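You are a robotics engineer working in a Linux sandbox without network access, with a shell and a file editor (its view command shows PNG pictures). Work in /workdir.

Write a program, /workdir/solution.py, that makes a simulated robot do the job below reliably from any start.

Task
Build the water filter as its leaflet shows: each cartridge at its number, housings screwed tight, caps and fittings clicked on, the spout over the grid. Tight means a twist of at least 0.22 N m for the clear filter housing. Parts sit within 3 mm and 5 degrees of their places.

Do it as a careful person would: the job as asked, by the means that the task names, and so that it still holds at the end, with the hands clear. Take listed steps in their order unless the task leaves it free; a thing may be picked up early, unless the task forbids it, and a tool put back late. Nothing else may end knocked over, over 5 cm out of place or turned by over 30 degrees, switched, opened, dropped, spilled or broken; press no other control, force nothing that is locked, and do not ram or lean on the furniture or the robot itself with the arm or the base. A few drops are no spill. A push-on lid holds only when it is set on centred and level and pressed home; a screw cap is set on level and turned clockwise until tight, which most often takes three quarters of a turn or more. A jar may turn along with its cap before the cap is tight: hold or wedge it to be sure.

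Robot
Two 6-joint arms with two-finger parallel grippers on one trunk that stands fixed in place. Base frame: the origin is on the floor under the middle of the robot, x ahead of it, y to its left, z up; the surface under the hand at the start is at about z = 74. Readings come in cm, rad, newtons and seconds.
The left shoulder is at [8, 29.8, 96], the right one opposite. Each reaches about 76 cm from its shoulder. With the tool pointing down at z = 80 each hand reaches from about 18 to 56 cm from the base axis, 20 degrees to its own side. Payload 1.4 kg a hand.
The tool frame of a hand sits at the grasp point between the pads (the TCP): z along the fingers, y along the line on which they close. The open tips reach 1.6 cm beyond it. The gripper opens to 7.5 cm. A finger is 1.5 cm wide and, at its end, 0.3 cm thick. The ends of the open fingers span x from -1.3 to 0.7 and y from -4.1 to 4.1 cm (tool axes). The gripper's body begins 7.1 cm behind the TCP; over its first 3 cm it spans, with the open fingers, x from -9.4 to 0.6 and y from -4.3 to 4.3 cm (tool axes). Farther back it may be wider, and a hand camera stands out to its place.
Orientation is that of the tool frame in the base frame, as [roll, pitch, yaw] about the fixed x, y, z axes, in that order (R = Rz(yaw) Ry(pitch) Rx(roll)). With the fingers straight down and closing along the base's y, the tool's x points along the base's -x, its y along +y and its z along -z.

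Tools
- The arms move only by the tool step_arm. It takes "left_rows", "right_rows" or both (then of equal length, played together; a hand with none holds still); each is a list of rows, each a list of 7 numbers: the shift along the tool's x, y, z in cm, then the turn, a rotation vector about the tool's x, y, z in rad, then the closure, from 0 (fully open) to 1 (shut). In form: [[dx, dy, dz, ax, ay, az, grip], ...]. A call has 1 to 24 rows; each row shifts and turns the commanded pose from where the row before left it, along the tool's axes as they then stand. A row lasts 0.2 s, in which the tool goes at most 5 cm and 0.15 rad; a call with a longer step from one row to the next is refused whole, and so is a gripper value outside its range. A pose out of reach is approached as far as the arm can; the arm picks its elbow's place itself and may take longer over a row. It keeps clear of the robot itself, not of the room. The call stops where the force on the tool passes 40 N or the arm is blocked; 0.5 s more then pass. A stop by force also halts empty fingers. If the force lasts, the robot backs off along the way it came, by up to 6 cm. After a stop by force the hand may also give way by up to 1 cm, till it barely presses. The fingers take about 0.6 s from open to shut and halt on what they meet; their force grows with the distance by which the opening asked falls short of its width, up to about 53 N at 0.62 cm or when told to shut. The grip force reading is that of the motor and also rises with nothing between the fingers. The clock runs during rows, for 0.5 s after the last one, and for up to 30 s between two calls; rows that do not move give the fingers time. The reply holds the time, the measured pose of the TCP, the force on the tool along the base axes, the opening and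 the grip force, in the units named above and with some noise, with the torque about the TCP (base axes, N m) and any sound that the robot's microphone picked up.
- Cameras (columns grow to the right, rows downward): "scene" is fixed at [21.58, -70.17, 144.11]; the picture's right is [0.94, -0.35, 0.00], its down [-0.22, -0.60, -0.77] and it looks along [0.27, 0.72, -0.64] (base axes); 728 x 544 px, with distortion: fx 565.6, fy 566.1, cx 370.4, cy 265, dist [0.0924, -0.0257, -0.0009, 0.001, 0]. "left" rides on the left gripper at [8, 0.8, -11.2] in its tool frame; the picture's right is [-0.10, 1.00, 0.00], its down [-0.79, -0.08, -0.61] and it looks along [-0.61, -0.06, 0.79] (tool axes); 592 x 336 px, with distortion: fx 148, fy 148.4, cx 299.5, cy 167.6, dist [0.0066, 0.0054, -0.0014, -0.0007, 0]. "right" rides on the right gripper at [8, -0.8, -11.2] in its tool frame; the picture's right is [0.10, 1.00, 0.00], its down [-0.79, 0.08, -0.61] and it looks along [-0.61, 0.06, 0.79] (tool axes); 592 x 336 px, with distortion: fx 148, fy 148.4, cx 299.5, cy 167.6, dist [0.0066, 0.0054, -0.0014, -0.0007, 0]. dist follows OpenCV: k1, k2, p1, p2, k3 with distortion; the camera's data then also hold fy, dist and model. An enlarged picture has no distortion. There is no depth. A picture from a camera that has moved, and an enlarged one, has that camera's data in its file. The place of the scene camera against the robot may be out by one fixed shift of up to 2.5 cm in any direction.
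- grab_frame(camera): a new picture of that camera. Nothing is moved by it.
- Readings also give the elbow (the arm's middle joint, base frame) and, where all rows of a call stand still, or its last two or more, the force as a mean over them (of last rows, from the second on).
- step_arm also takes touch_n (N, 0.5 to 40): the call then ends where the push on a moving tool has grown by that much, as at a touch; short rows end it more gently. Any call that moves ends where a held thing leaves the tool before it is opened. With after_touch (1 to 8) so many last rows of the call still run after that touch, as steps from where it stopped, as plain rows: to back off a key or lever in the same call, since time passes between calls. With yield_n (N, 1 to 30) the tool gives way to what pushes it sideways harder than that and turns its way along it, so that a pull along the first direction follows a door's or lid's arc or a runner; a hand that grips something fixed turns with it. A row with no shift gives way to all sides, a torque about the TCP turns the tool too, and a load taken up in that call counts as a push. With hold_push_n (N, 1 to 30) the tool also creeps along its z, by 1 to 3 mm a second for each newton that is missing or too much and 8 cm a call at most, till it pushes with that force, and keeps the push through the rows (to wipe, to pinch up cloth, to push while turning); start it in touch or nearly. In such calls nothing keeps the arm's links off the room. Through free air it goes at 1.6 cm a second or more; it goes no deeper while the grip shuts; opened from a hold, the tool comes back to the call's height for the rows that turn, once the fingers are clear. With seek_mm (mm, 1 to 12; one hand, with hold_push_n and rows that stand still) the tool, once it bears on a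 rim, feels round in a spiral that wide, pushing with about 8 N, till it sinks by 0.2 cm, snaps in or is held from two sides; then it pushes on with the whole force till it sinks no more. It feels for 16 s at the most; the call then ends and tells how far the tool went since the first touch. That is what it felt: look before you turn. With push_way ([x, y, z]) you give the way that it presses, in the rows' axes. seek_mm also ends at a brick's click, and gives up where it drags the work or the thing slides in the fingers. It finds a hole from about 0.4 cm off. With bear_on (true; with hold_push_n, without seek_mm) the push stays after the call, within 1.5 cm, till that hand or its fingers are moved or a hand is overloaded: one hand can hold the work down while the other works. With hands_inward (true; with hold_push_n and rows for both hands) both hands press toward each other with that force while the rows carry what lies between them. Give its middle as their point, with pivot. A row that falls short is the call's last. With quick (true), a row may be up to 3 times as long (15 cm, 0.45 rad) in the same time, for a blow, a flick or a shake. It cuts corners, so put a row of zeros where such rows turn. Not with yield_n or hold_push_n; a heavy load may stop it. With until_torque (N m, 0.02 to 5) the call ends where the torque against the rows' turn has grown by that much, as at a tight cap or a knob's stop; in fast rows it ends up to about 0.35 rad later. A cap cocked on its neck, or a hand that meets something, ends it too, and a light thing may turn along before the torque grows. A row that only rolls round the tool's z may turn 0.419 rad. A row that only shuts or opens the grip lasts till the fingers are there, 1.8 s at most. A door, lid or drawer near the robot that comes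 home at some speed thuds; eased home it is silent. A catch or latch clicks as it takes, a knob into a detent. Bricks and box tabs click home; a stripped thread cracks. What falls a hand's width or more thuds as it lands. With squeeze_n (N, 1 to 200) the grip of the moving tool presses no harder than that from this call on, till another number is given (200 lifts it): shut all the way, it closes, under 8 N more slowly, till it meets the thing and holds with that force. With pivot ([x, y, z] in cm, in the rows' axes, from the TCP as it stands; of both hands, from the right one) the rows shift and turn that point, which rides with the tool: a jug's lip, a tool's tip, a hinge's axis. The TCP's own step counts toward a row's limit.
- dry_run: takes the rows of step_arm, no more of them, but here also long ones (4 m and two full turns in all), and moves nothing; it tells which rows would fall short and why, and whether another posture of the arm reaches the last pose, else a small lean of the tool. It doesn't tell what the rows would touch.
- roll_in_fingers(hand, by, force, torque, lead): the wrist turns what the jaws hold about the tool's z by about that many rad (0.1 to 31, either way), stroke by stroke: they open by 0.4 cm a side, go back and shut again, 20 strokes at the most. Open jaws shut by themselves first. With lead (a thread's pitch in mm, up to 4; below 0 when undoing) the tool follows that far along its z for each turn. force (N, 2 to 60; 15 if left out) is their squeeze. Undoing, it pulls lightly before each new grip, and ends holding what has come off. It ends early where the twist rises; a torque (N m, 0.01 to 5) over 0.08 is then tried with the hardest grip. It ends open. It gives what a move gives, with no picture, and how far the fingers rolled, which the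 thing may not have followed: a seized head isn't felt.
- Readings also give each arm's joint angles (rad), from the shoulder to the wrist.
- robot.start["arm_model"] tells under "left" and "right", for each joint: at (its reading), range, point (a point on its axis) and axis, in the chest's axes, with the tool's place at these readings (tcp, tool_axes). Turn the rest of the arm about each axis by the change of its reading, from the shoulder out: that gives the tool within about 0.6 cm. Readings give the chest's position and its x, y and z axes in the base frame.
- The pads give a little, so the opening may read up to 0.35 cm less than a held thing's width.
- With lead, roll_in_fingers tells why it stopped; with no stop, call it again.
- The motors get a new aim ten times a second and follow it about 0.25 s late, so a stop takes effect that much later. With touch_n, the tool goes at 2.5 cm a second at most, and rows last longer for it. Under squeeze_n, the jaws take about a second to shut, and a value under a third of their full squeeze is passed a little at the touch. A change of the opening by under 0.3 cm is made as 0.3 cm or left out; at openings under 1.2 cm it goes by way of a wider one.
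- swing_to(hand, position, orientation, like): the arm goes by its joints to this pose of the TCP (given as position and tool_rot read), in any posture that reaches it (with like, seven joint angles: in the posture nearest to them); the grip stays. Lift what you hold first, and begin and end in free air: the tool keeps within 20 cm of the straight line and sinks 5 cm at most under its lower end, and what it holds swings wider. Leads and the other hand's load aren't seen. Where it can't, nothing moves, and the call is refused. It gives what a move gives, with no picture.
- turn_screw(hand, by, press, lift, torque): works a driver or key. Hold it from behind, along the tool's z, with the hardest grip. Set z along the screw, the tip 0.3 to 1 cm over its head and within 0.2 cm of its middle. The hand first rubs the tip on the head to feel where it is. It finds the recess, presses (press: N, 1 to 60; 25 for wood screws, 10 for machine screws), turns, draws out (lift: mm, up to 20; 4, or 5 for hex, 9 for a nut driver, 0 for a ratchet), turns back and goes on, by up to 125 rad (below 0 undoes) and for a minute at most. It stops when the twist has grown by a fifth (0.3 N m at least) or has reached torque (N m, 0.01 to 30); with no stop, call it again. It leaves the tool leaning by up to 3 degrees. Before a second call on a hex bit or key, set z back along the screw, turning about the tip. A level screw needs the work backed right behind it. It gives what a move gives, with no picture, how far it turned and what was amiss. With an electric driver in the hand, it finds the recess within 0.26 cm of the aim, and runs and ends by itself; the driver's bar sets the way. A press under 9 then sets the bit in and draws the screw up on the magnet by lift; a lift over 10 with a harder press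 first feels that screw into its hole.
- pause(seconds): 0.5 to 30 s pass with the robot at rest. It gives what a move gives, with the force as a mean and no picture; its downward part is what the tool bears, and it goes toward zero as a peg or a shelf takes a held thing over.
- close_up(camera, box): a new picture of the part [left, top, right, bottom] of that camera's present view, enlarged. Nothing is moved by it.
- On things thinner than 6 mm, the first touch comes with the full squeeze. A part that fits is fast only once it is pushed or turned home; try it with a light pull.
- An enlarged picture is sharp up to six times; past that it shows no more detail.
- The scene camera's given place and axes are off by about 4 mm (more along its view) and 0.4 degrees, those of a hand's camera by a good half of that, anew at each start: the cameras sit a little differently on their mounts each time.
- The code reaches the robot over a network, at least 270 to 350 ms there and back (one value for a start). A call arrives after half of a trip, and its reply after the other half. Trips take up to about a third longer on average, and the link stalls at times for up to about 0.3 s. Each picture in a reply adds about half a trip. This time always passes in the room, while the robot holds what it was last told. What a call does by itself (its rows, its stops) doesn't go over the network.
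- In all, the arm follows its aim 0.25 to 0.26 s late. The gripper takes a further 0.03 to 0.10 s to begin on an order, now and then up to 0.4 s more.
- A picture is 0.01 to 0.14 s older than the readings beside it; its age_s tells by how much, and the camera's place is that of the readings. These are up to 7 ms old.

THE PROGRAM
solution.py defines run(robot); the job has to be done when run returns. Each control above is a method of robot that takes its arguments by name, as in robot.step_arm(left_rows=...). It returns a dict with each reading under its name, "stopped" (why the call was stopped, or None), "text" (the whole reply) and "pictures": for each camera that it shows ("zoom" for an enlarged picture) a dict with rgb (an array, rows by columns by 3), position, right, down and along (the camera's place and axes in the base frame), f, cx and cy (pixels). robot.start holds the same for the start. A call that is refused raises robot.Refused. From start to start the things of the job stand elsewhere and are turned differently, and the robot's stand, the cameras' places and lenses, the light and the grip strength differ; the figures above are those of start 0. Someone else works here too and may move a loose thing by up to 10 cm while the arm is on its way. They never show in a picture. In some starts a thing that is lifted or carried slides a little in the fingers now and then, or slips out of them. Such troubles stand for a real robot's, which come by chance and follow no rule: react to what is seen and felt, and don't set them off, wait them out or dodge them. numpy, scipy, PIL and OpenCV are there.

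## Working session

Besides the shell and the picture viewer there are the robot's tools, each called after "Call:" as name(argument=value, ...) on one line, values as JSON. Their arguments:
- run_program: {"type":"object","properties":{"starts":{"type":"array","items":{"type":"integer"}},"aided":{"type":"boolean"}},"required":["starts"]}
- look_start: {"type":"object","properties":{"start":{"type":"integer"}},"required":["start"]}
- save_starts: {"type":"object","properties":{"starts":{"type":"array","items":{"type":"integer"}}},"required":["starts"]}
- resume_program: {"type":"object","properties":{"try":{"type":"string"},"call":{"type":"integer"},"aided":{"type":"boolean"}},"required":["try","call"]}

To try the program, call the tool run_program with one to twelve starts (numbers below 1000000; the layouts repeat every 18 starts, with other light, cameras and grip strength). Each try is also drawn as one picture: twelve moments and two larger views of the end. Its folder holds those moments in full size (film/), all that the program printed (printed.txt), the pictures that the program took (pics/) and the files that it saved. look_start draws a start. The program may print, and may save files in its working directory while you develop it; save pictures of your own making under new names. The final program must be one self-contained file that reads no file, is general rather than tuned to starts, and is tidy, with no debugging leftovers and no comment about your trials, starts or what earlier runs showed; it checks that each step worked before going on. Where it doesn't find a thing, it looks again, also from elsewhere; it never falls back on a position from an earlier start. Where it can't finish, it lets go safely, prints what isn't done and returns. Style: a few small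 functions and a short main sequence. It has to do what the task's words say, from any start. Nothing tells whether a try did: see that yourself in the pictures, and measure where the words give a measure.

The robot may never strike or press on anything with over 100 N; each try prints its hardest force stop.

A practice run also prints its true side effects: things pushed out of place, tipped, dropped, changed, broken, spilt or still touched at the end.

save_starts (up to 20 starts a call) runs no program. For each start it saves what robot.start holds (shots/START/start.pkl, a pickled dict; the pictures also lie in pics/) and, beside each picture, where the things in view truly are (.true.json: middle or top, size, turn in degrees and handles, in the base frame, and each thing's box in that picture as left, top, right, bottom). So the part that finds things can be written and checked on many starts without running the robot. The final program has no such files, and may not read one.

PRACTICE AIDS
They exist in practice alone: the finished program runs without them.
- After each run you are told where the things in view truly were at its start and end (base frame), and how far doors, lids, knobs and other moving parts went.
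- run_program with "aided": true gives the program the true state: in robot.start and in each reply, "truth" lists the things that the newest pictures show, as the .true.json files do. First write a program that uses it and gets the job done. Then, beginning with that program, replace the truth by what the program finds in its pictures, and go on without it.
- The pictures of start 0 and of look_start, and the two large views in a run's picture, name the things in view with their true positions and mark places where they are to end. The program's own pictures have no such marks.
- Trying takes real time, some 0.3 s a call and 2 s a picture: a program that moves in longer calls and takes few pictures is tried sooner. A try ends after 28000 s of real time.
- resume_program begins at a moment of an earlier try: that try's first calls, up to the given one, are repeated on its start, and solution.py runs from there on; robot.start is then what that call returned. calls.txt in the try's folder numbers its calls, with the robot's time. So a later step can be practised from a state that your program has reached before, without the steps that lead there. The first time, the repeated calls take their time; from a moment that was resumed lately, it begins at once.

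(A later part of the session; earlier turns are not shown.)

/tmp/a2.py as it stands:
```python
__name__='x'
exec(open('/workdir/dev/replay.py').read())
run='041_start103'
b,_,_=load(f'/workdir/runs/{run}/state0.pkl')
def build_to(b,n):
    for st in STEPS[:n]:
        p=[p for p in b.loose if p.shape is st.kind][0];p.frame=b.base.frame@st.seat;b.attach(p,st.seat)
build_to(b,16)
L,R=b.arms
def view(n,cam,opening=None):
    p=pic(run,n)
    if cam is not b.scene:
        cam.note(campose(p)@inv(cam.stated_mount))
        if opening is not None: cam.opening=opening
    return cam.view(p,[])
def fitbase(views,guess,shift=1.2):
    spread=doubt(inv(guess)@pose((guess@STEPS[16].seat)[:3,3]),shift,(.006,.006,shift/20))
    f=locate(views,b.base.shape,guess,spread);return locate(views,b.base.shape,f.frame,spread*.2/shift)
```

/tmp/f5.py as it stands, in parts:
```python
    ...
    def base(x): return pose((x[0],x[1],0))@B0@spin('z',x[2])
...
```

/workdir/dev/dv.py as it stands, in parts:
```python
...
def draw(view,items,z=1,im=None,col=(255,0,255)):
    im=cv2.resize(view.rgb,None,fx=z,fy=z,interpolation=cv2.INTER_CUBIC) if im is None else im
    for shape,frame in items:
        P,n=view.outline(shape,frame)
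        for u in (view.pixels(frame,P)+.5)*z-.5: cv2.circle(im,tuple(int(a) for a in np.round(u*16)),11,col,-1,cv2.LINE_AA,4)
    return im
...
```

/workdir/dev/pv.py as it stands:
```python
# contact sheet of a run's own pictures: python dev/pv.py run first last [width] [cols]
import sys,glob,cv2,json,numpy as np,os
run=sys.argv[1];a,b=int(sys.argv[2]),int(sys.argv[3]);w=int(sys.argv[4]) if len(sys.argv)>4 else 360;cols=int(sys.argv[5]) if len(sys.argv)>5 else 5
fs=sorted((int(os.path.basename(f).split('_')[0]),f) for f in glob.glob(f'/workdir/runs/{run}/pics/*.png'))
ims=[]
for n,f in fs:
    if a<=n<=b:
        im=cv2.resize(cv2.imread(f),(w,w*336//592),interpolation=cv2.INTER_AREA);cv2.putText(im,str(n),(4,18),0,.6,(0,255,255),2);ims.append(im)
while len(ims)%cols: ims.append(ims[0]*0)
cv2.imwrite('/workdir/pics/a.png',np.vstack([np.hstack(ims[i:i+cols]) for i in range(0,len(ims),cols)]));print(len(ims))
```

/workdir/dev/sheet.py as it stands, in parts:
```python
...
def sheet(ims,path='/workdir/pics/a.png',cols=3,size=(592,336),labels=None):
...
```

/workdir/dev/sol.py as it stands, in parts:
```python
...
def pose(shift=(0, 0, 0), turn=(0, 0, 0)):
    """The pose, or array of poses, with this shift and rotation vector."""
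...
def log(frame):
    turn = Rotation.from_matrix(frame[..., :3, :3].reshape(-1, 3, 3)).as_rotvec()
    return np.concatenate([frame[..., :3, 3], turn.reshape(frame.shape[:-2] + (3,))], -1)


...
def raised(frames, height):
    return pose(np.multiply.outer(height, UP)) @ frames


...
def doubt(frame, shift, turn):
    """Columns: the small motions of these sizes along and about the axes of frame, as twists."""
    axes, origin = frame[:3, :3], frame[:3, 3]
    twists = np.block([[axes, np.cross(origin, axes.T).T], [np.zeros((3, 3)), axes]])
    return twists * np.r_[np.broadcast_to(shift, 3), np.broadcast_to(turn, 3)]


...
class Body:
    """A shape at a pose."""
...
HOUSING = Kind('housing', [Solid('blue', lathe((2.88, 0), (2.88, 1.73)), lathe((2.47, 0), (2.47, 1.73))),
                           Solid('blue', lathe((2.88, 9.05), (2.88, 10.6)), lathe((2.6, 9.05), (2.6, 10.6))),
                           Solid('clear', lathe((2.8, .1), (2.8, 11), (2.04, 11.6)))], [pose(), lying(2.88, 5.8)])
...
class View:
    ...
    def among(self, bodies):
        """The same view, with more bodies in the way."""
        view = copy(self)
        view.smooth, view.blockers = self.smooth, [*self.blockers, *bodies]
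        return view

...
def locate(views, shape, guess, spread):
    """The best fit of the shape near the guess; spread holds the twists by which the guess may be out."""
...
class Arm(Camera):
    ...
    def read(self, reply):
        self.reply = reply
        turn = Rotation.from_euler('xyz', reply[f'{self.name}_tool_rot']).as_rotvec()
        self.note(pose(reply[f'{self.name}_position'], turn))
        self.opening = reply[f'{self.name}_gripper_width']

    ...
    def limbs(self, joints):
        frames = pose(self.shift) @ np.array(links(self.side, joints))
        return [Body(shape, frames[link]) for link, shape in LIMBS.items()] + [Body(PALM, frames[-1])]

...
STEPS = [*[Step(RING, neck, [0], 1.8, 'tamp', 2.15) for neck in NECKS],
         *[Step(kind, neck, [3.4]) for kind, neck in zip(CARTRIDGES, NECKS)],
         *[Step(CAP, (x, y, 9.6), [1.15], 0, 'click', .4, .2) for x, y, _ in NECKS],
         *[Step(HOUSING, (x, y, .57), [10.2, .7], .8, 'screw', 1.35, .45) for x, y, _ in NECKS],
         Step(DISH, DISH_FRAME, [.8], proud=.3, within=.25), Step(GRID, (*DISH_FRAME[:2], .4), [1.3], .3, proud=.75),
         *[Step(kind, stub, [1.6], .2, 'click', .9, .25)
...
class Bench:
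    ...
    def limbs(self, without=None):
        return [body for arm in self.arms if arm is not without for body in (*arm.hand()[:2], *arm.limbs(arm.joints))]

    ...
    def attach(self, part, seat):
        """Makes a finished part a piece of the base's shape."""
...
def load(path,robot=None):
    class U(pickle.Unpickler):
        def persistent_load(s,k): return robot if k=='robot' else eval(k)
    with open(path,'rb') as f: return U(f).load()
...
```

View /workdir/pics/a.png

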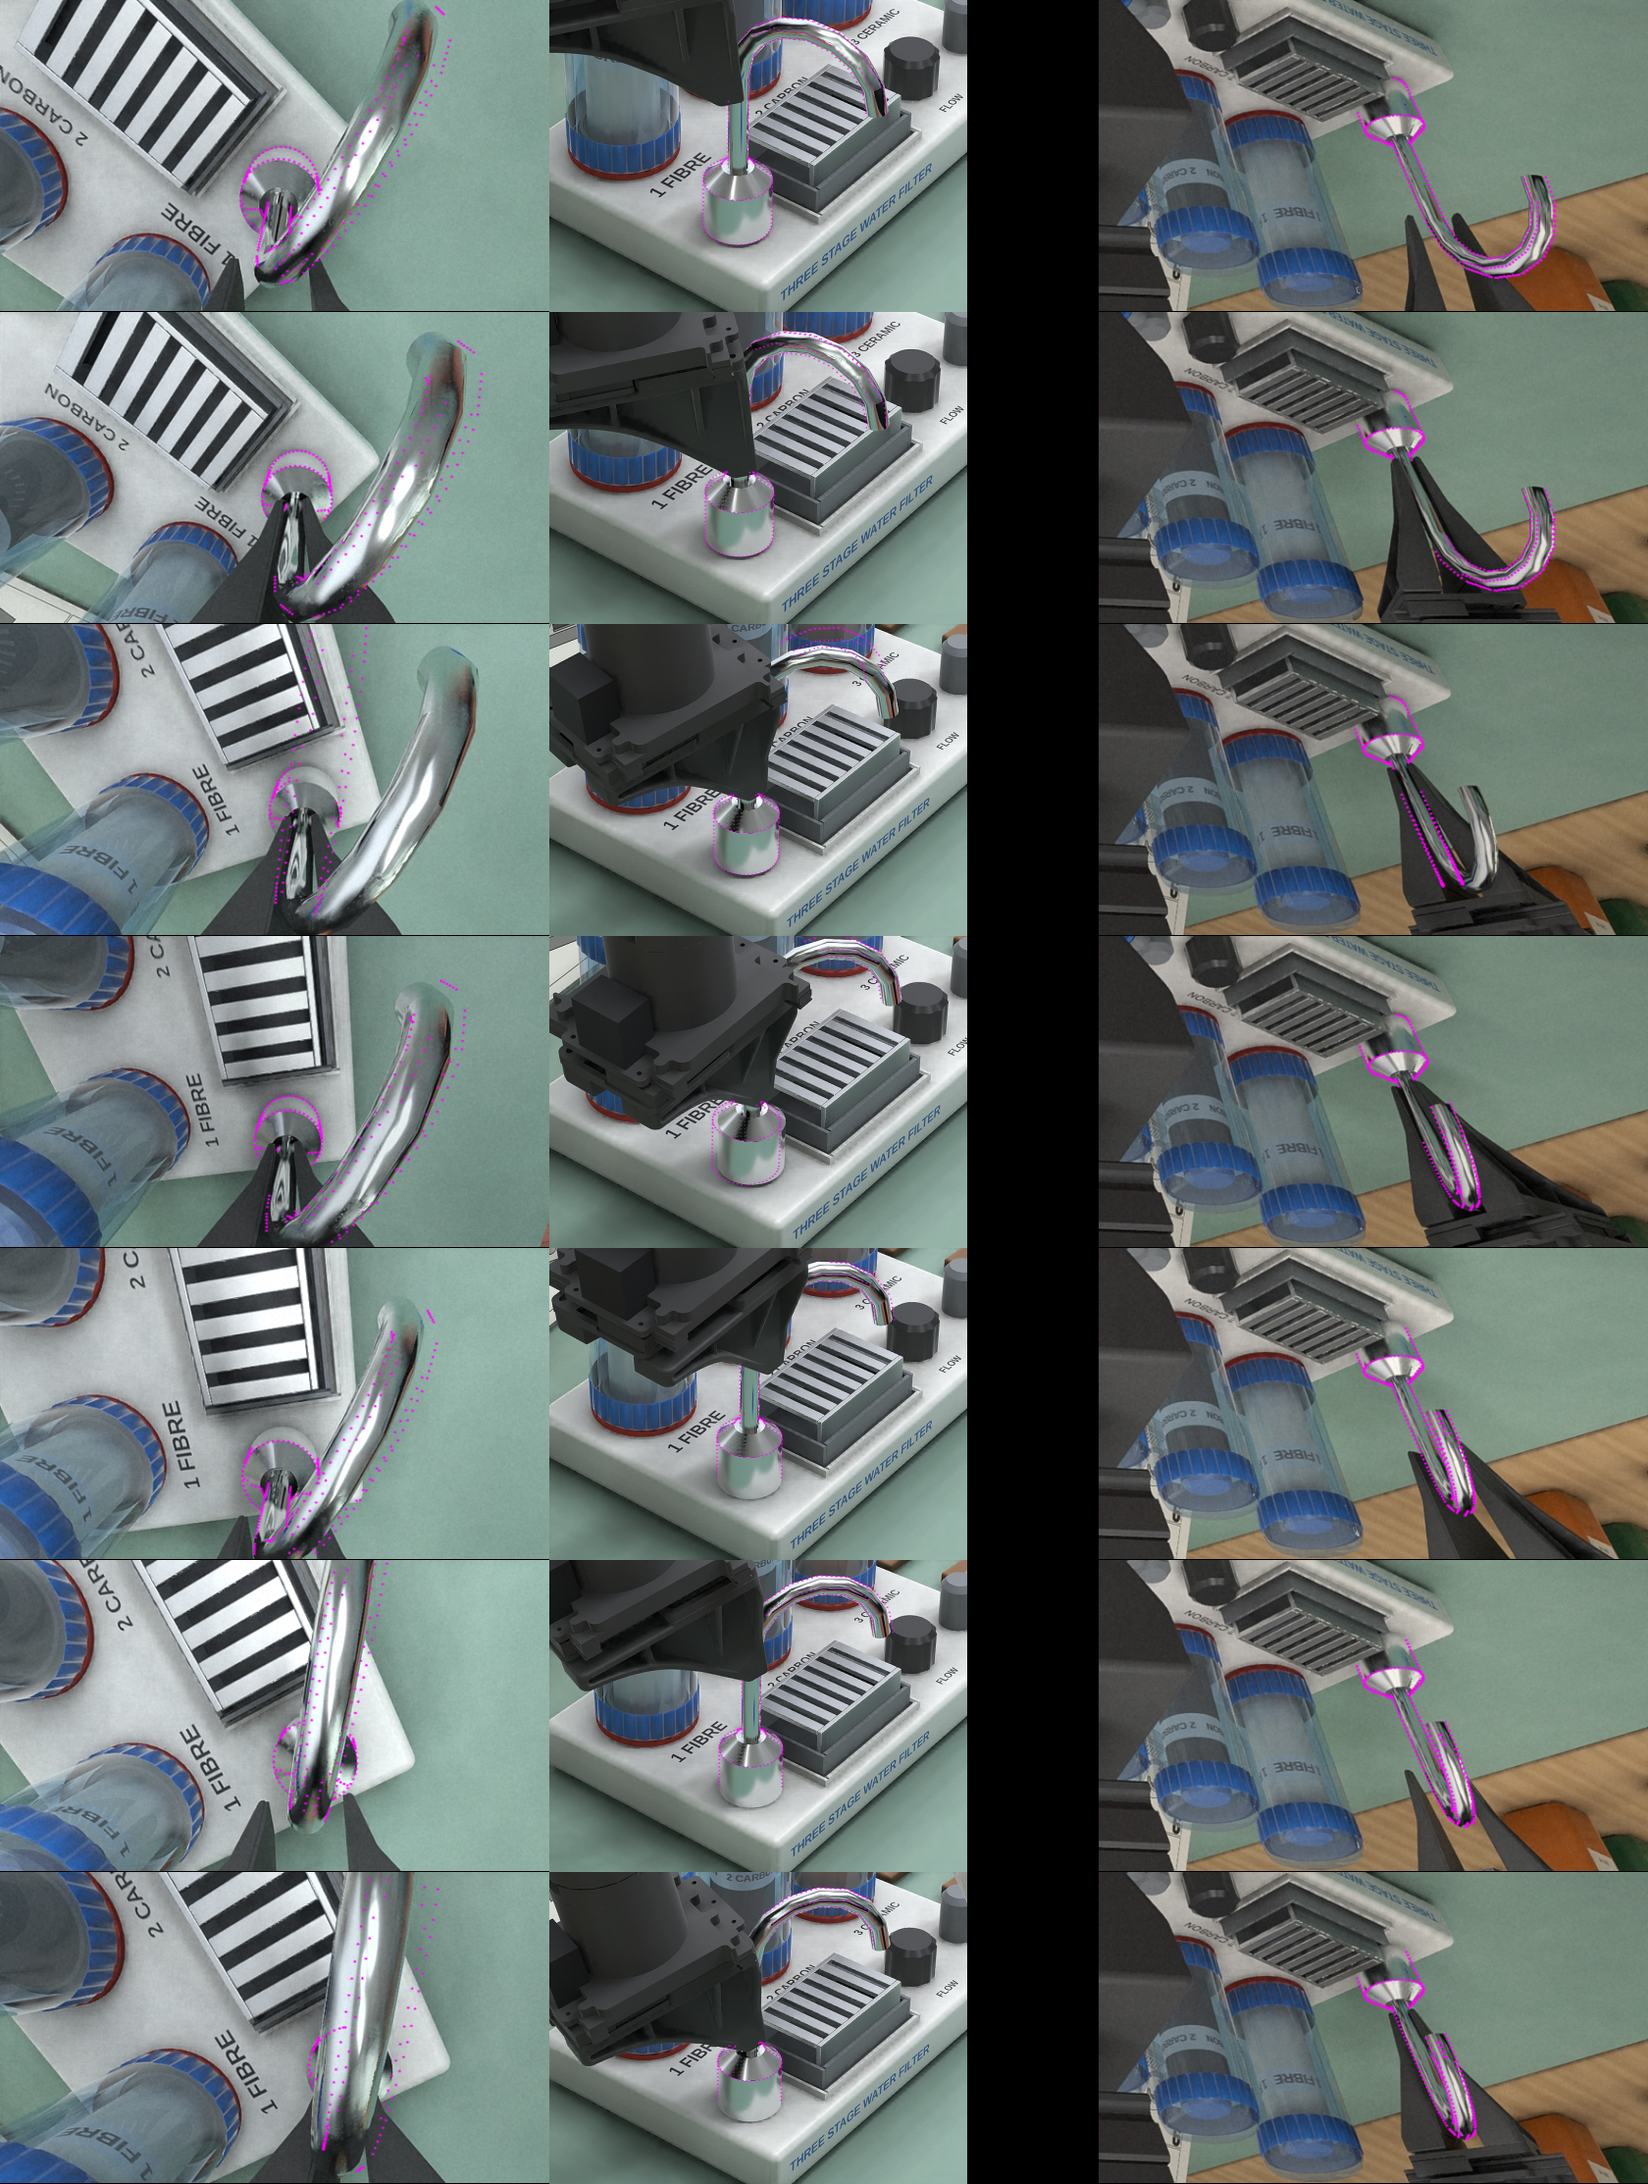

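```bash
cd /workdir; cat > dev/marks.py <<'E'
# picture numbers and calls of whole scene views (= recoveries)
import sys,glob,os,json
for run in sys.argv[1:]:
    cu=[(int(c[0]),float(c[1])) for c in (l.split() for l in open(f'/workdir/runs/{run}/calls.txt')) if c[3]=='close_up']
    pics=sorted(int(os.path.basename(f).split('_')[0]) for f in glob.glob(f'/workdir/runs/{run}/pics/*_zoom.png'))
    out=[]
    for p,(c,t) in zip(pics,cu):
        j=json.load(open(f'/workdir/runs/{run}/pics/{p:03d}_zoom.json'));s=json.load(open(f'/workdir/runs/{run}/pics/000_scene.json'))
        if abs(j['position'][2]-s['position'][2])<.5 and j['f']<s['f']*1.02: out.append(f'pic {p} call {c} t {t:.0f}')
    print(run,'; '.join(out))
E
python dev/marks.py 041_start10{0,1,2,3,4,5}
```

```text
041_start100 pic 58 call 43 t 100; pic 157 call 128 t 283; pic 482 call 434 t 800; pic 925 call 861 t 1822
041_start101 
041_start102 pic 54 call 41 t 96; pic 110 call 87 t 211; pic 131 call 105 t 254; pic 1085 call 1020 t 2101; pic 1090 call 1025 t 2116; pic 1095 call 1030 t 2129; pic 1100 call 1035 t 2144; pic 1105 call 1040 t 2159; pic 1110 call 1045 t 2173; pic 1116 call 1050 t 2186
041_start103 pic 55 call 42 t 96; pic 518 call 470 t 895; pic 693 call 638 t 1255; pic 1195 call 1129 t 2268; pic 1217 call 1151 t 2318; pic 1242 call 1175 t 2370; pic 1342 call 1273 t 2575; pic 1490 call 1419 t 2966; pic 1638 call 1565 t 3347; pic 1787 call 1712 t 3735
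041_start104 pic 55 call 42 t 90; pic 1133 call 1067 t 2152
041_start105 
```

```bash
cd /workdir; python dev/pv.py 041_start103 488 530 350 5; cp pics/a.png pics/b.png; python dev/pv.py 041_start103 668 706 350 5; python -c "
import cv2,numpy as np
cv2.imwrite('pics/a.png',np.vstack([cv2.imread('pics/b.png'),cv2.imread('pics/a.png')]))"
```

```text
25
25
```

View /workdir/pics/a.png

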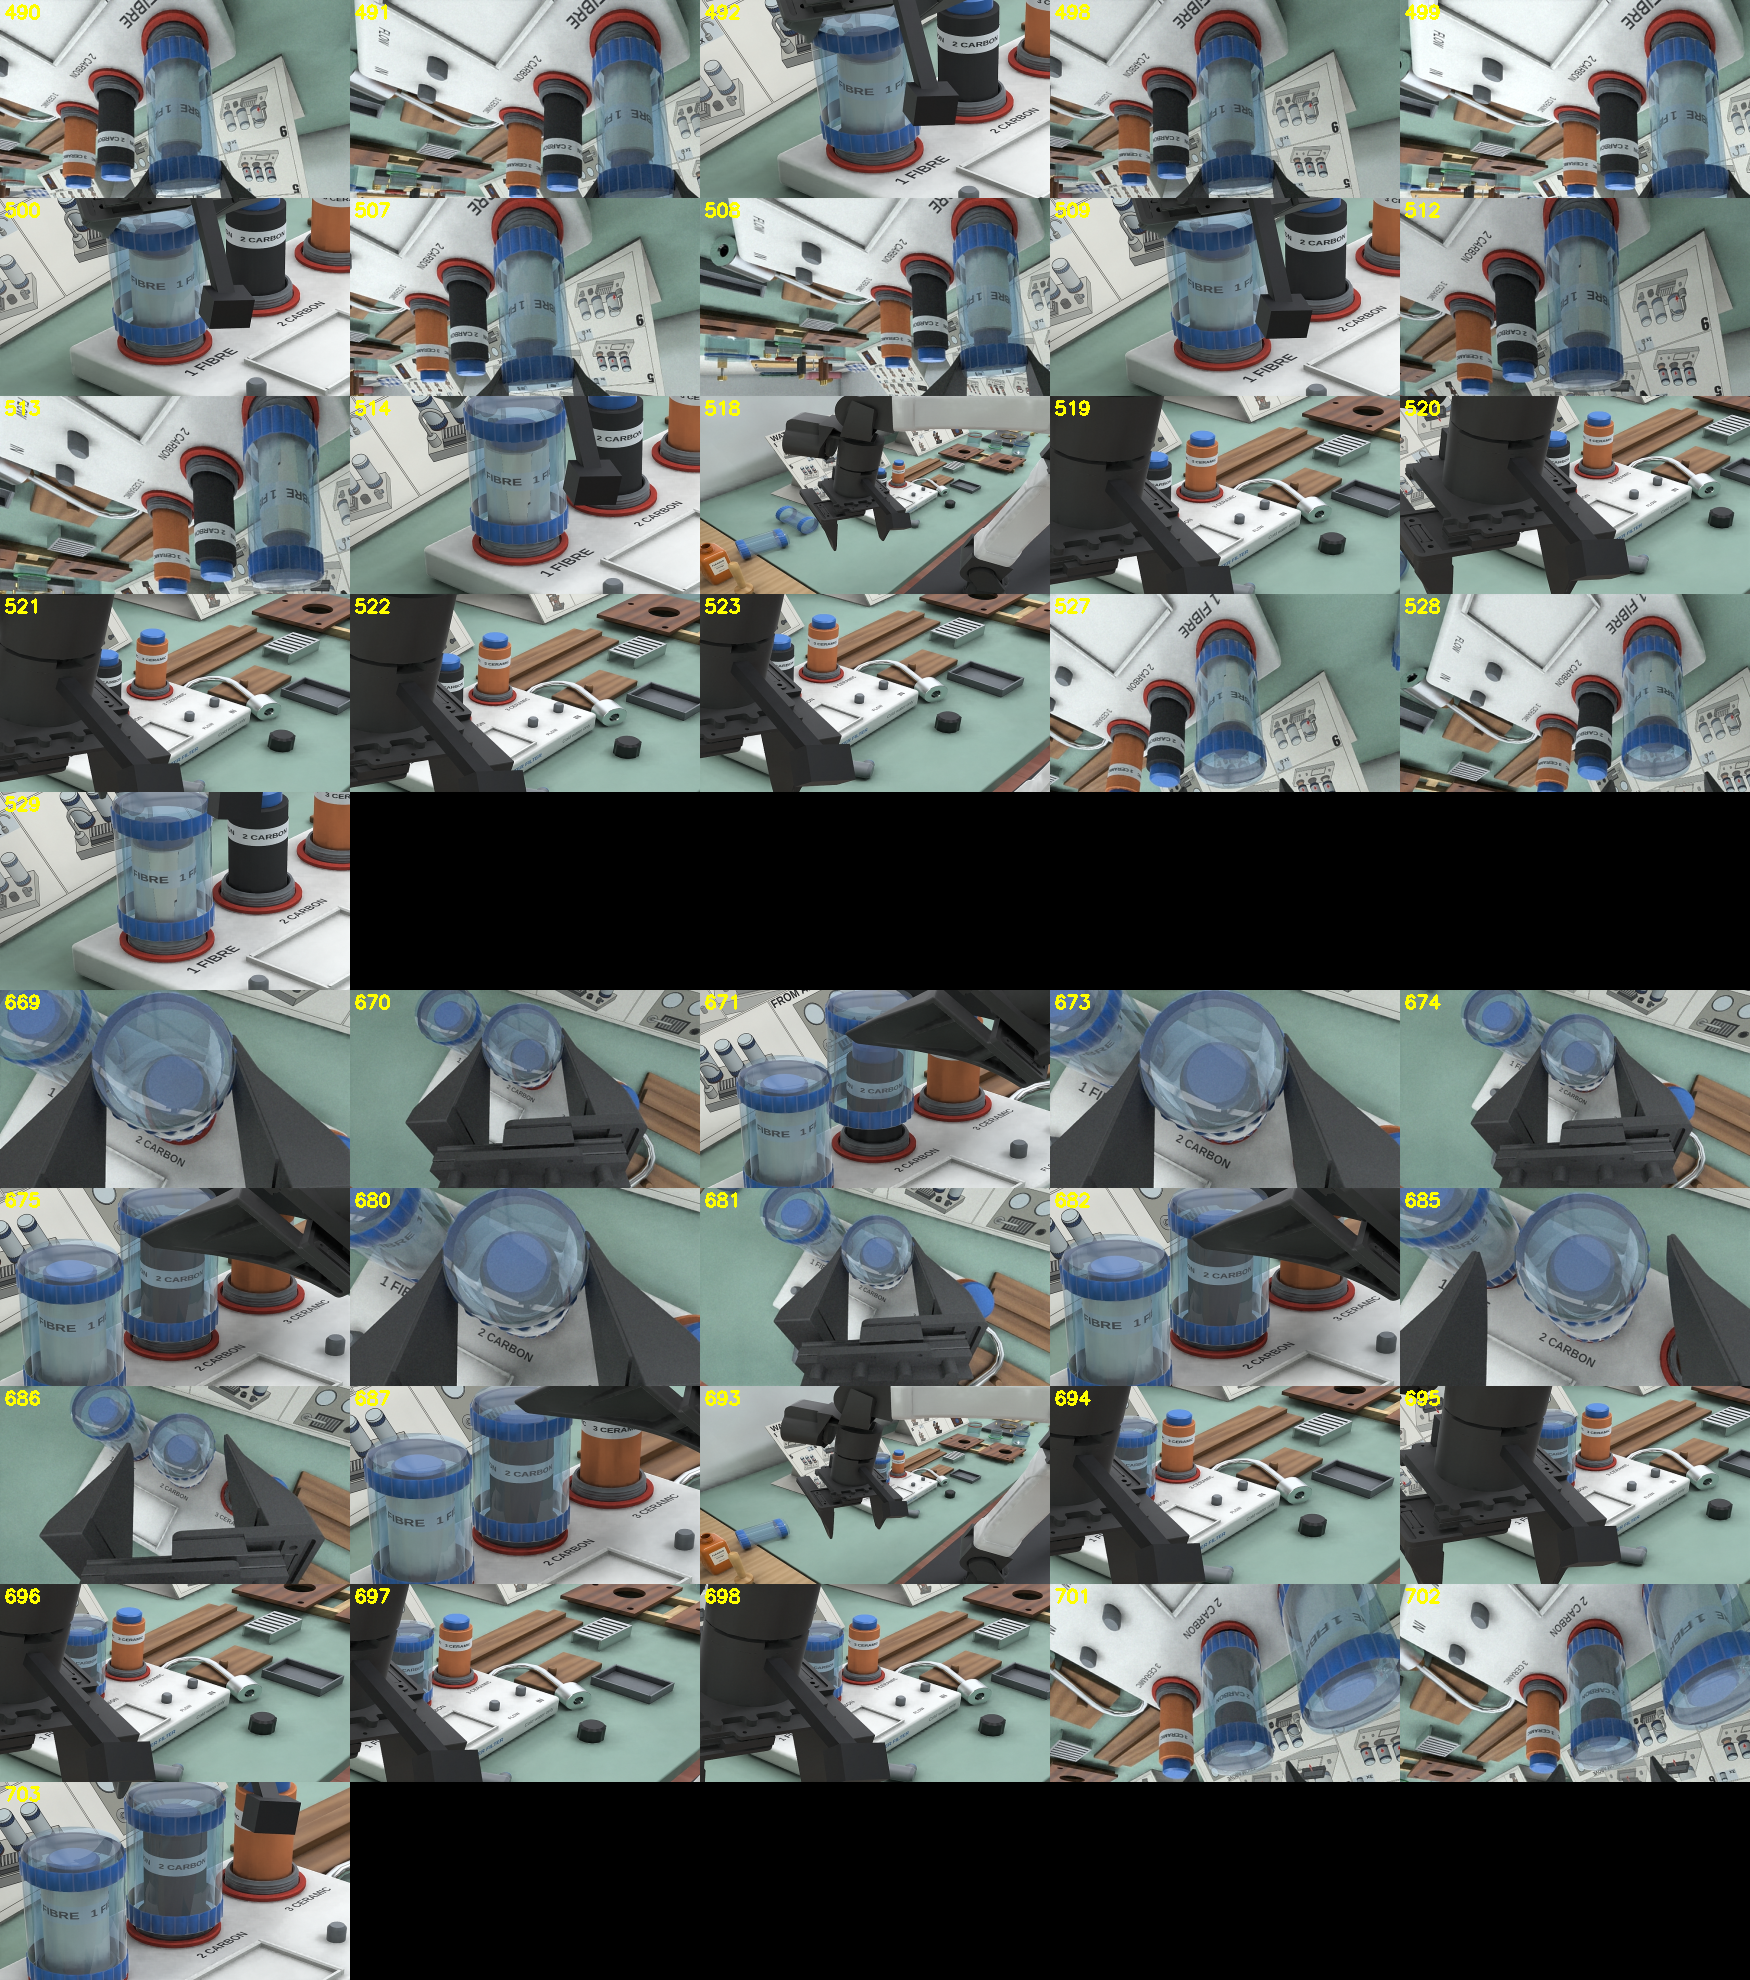

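```bash
cd /workdir/dev; sed -i 's/^build_to(b,16)$//' /tmp/a2.py; sed -i 's/^exec(open(.\/tmp\/a2.py.).read())$/exec(open("\/tmp\/a2.py").read());build_to(b,16)/' /tmp/a3.py; cat > /tmp/a4.py <<'E'
exec(open('/tmp/a2.py').read())
import os;os.chdir('/tmp');ims=[]
done=0
for k,seq in ((9,(((490,491),492,5.7),((498,499),500,5.7),((507,508),509,5.7),((512,513),514,7),((527,528),529,7))),(10,(((669,670),671,5.7),((673,674),675,5.7),((680,681),682,5.7),((685,686),687,7),((701,702),703,7)))):
    for st in STEPS[done:k]:
        p=[p for p in b.loose if p.shape is st.kind][0];p.frame=b.base.frame@st.seat;b.attach(p,st.seat)
    done=k;st=STEPS[k];guess=b.base.frame
    for h,s,op in seq:
        part=Body(HOUSING,raised(guess@st.seat,.8))
        vs=[view(n,L,op).among([part]) for n in h];txt=f'{h}'
        for shift in (.35,.35,1.2,1.2):
            spread=doubt(inv(guess)@pose(part.frame[:3,3]),shift,(.006,.006,shift/20));f=locate(vs,b.base.shape,guess,spread)
            if f.support<.7: f=locate(vs,b.base.shape,f.frame,spread*.2/shift)
            txt+=f' | {f.support:.2f} {f.found:.0f} {(f.frame@st.seat)[:3,3].round(2)} {np.degrees(log(f.frame)[3:]).round(1)}'
        print(txt);base=f.frame
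        v=view(s,b.scene).among(b.limbs(b.scene));fs=fitbase([v.among([part])],guess);print('     scene',round(fs.support,2),(fs.frame@st.seat)[:3,3].round(2),np.degrees(log(fs.frame)[3:]).round(1))
        v.camera=base@inv(fs.frame)@v.camera;hv=view(h[0],L,op)
        out=[w.among([Body(b.base.shape,base)]) for w in (hv,v)]
        fr=raised(base@st.seat,1.1);g=locate(out,HOUSING,fr,doubt(pose(),(.2,.2,.5),(.03,.03,.01)));l=inv(base@st.seat)@g.frame
        print('     part',round(g.support,2),l[:3,3].round(2),np.degrees(log(l)[3:5]).round(1))
        if op==7: ims+=[draw(vs[0],[(b.base.shape,base)]),draw(vs[1],[(b.base.shape,base)]),draw(out[1],[(HOUSING,g.frame),(b.base.shape,base)])]
sheet(ims,cols=3,size=(592,336))
E
python /tmp/a4.py
```

```text
(490, 491) | 0.81 2269 [53.82 10.13 77.69] [ 0.1  0.4 -0.2] | 0.81 2269 [53.82 10.13 77.69] [ 0.1  0.4 -0.2] | 0.81 2268 [53.82 10.13 77.69] [ 0.   0.4 -0.2] | 0.81 2267 [53.82 10.13 77.69] [ 0.   0.4 -0.2]
     scene 0.73 [54.   10.03 77.81] [ 0.2 -0.2 -0.1]
     part 0.56 [ 0.22 -0.    1.37] [-1.8  1. ]
(498, 499) | 0.80 2262 [53.86  9.92 77.8 ] [ 0.   0.2 -0.4] | 0.80 2262 [53.86  9.92 77.8 ] [ 0.   0.2 -0.4] | 0.80 2263 [53.86  9.92 77.8 ] [ 0.   0.2 -0.4] | 0.80 2263 [53.86  9.92 77.8 ] [ 0.   0.2 -0.4]
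     scene 0.74 [53.98 10.04 77.83] [ 0.2 -0.2 -0.1]
     part 0.59 [0.17 0.   1.48] [-2.3 -1.3]
(507, 508) | 0.79 2096 [53.95 10.15 77.81] [ 0.   0.2 -0.1] | 0.79 2096 [53.95 10.15 77.81] [ 0.   0.2 -0.1] | 0.79 2097 [53.95 10.15 77.81] [ 0.   0.2 -0.1] | 0.79 2098 [53.95 10.15 77.81] [ 0.   0.2 -0.1]
     scene 0.75 [54.07  9.94 77.73] [ 0.1 -0.2 -0.1]
     part 0.63 [ 0.15 -0.16  1.4 ] [-0.9  1.4]
(512, 513) | 0.79 1968 [53.9  10.33 77.87] [-0.   0.1  0.1] | 0.79 1968 [53.9  10.33 77.87] [-0.   0.1  0.1] | 0.80 1969 [53.9  10.33 77.87] [-0.   0.1  0.1] | 0.80 1969 [53.9  10.33 77.87] [-0.   0.1  0.1]
     scene 0.76 [53.98 10.03 77.82] [ 0.2 -0.1 -0.2]
     part 0.55 [ 0.22 -0.26  1.17] [2.6 2.6]
(527, 528) | 0.76 2242 [53.92 10.14 77.85] [-0.1  0.1 -0.3] | 0.76 2242 [53.92 10.14 77.85] [-0.1  0.1 -0.3] | 0.76 2242 [53.92 10.14 77.85] [-0.1  0.1 -0.3] | 0.76 2241 [53.92 10.14 77.85] [-0.1  0.1 -0.3]
     scene 0.72 [53.98 10.05 77.83] [ 0.2 -0.2 -0.1]
     part 0.51 [ 0.24 -0.29  1.16] [2.5 2.6]
(669, 670) | 0.63 751 [53.99  1.33 78.07] [-0.6  0.4 -0.8] | 0.63 750 [53.99  1.33 78.07] [-0.6  0.4 -0.7] | 0.63 749 [54.    1.34 78.06] [-0.6  0.3 -0.7] | 0.63 747 [54.    1.34 78.06] [-0.5  0.3 -0.7]
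     scene 0.73 [53.62  1.82 78.25] [ 0.3 -0.1 -0.2]
     part 0.38 [0.06 0.34 1.12] [ 0.7 -0.1]
(673, 674) | 0.64 722 [53.96  1.3  78.  ] [-0.5  0.4 -0.7] | 0.64 722 [53.96  1.3  78.  ] [-0.5  0.4 -0.7] | 0.64 720 [53.96  1.3  78.  ] [-0.4  0.4 -0.7] | 0.64 720 [53.96  1.3  78.  ] [-0.4  0.4 -0.7]
     scene 0.72 [53.65  1.76 78.21] [ 0.4 -0.2 -0.2]
     part 0.52 [0.13 0.06 1.26] [-0.2  0.1]
(680, 681) | 0.67 739 [54.02  1.38 78.  ] [-0.5  0.3 -0.6] | 0.67 739 [54.02  1.38 78.  ] [-0.5  0.3 -0.6] | 0.67 740 [54.02  1.39 77.99] [-0.4  0.2 -0.6] | 0.66 740 [54.02  1.39 77.99] [-0.4  0.2 -0.6]
     scene 0.68 [53.62  1.83 78.28] [ 0.4 -0.2 -0.1]
     part 0.5 [ 0.01 -0.02  0.74] [-0.  -0.2]
(685, 686) | 0.69 1019 [53.93  1.11 78.07] [-0.6  0.1 -0.8] | 0.69 1021 [53.93  1.11 78.07] [-0.5  0.1 -0.8] | 0.69 1016 [53.93  1.12 78.06] [-0.5  0.1 -0.7] | 0.69 1015 [53.93  1.11 78.06] [-0.5  0.1 -0.8]
     scene 0.68 [53.62  1.81 78.27] [ 0.4 -0.2 -0.1]
     part 0.52 [-0.04 -0.03  0.74] [0.  0.3]
(701, 702) | 0.75 1685 [53.99  1.55 78.03] [0.3 0.2 0. ] | 0.75 1683 [53.99  1.55 78.04] [0.3 0.2 0. ] | 0.75 1679 [53.99  1.56 78.04] [0.3 0.2 0. ] | 0.74 1677 [53.99  1.56 78.04] [0.3 0.2 0. ]
     scene 0.67 [53.69  1.73 78.19] [ 0.4 -0.2 -0.1]
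     part 0.58 [-0.18  0.05  0.89] [-0.3  0.2]
```

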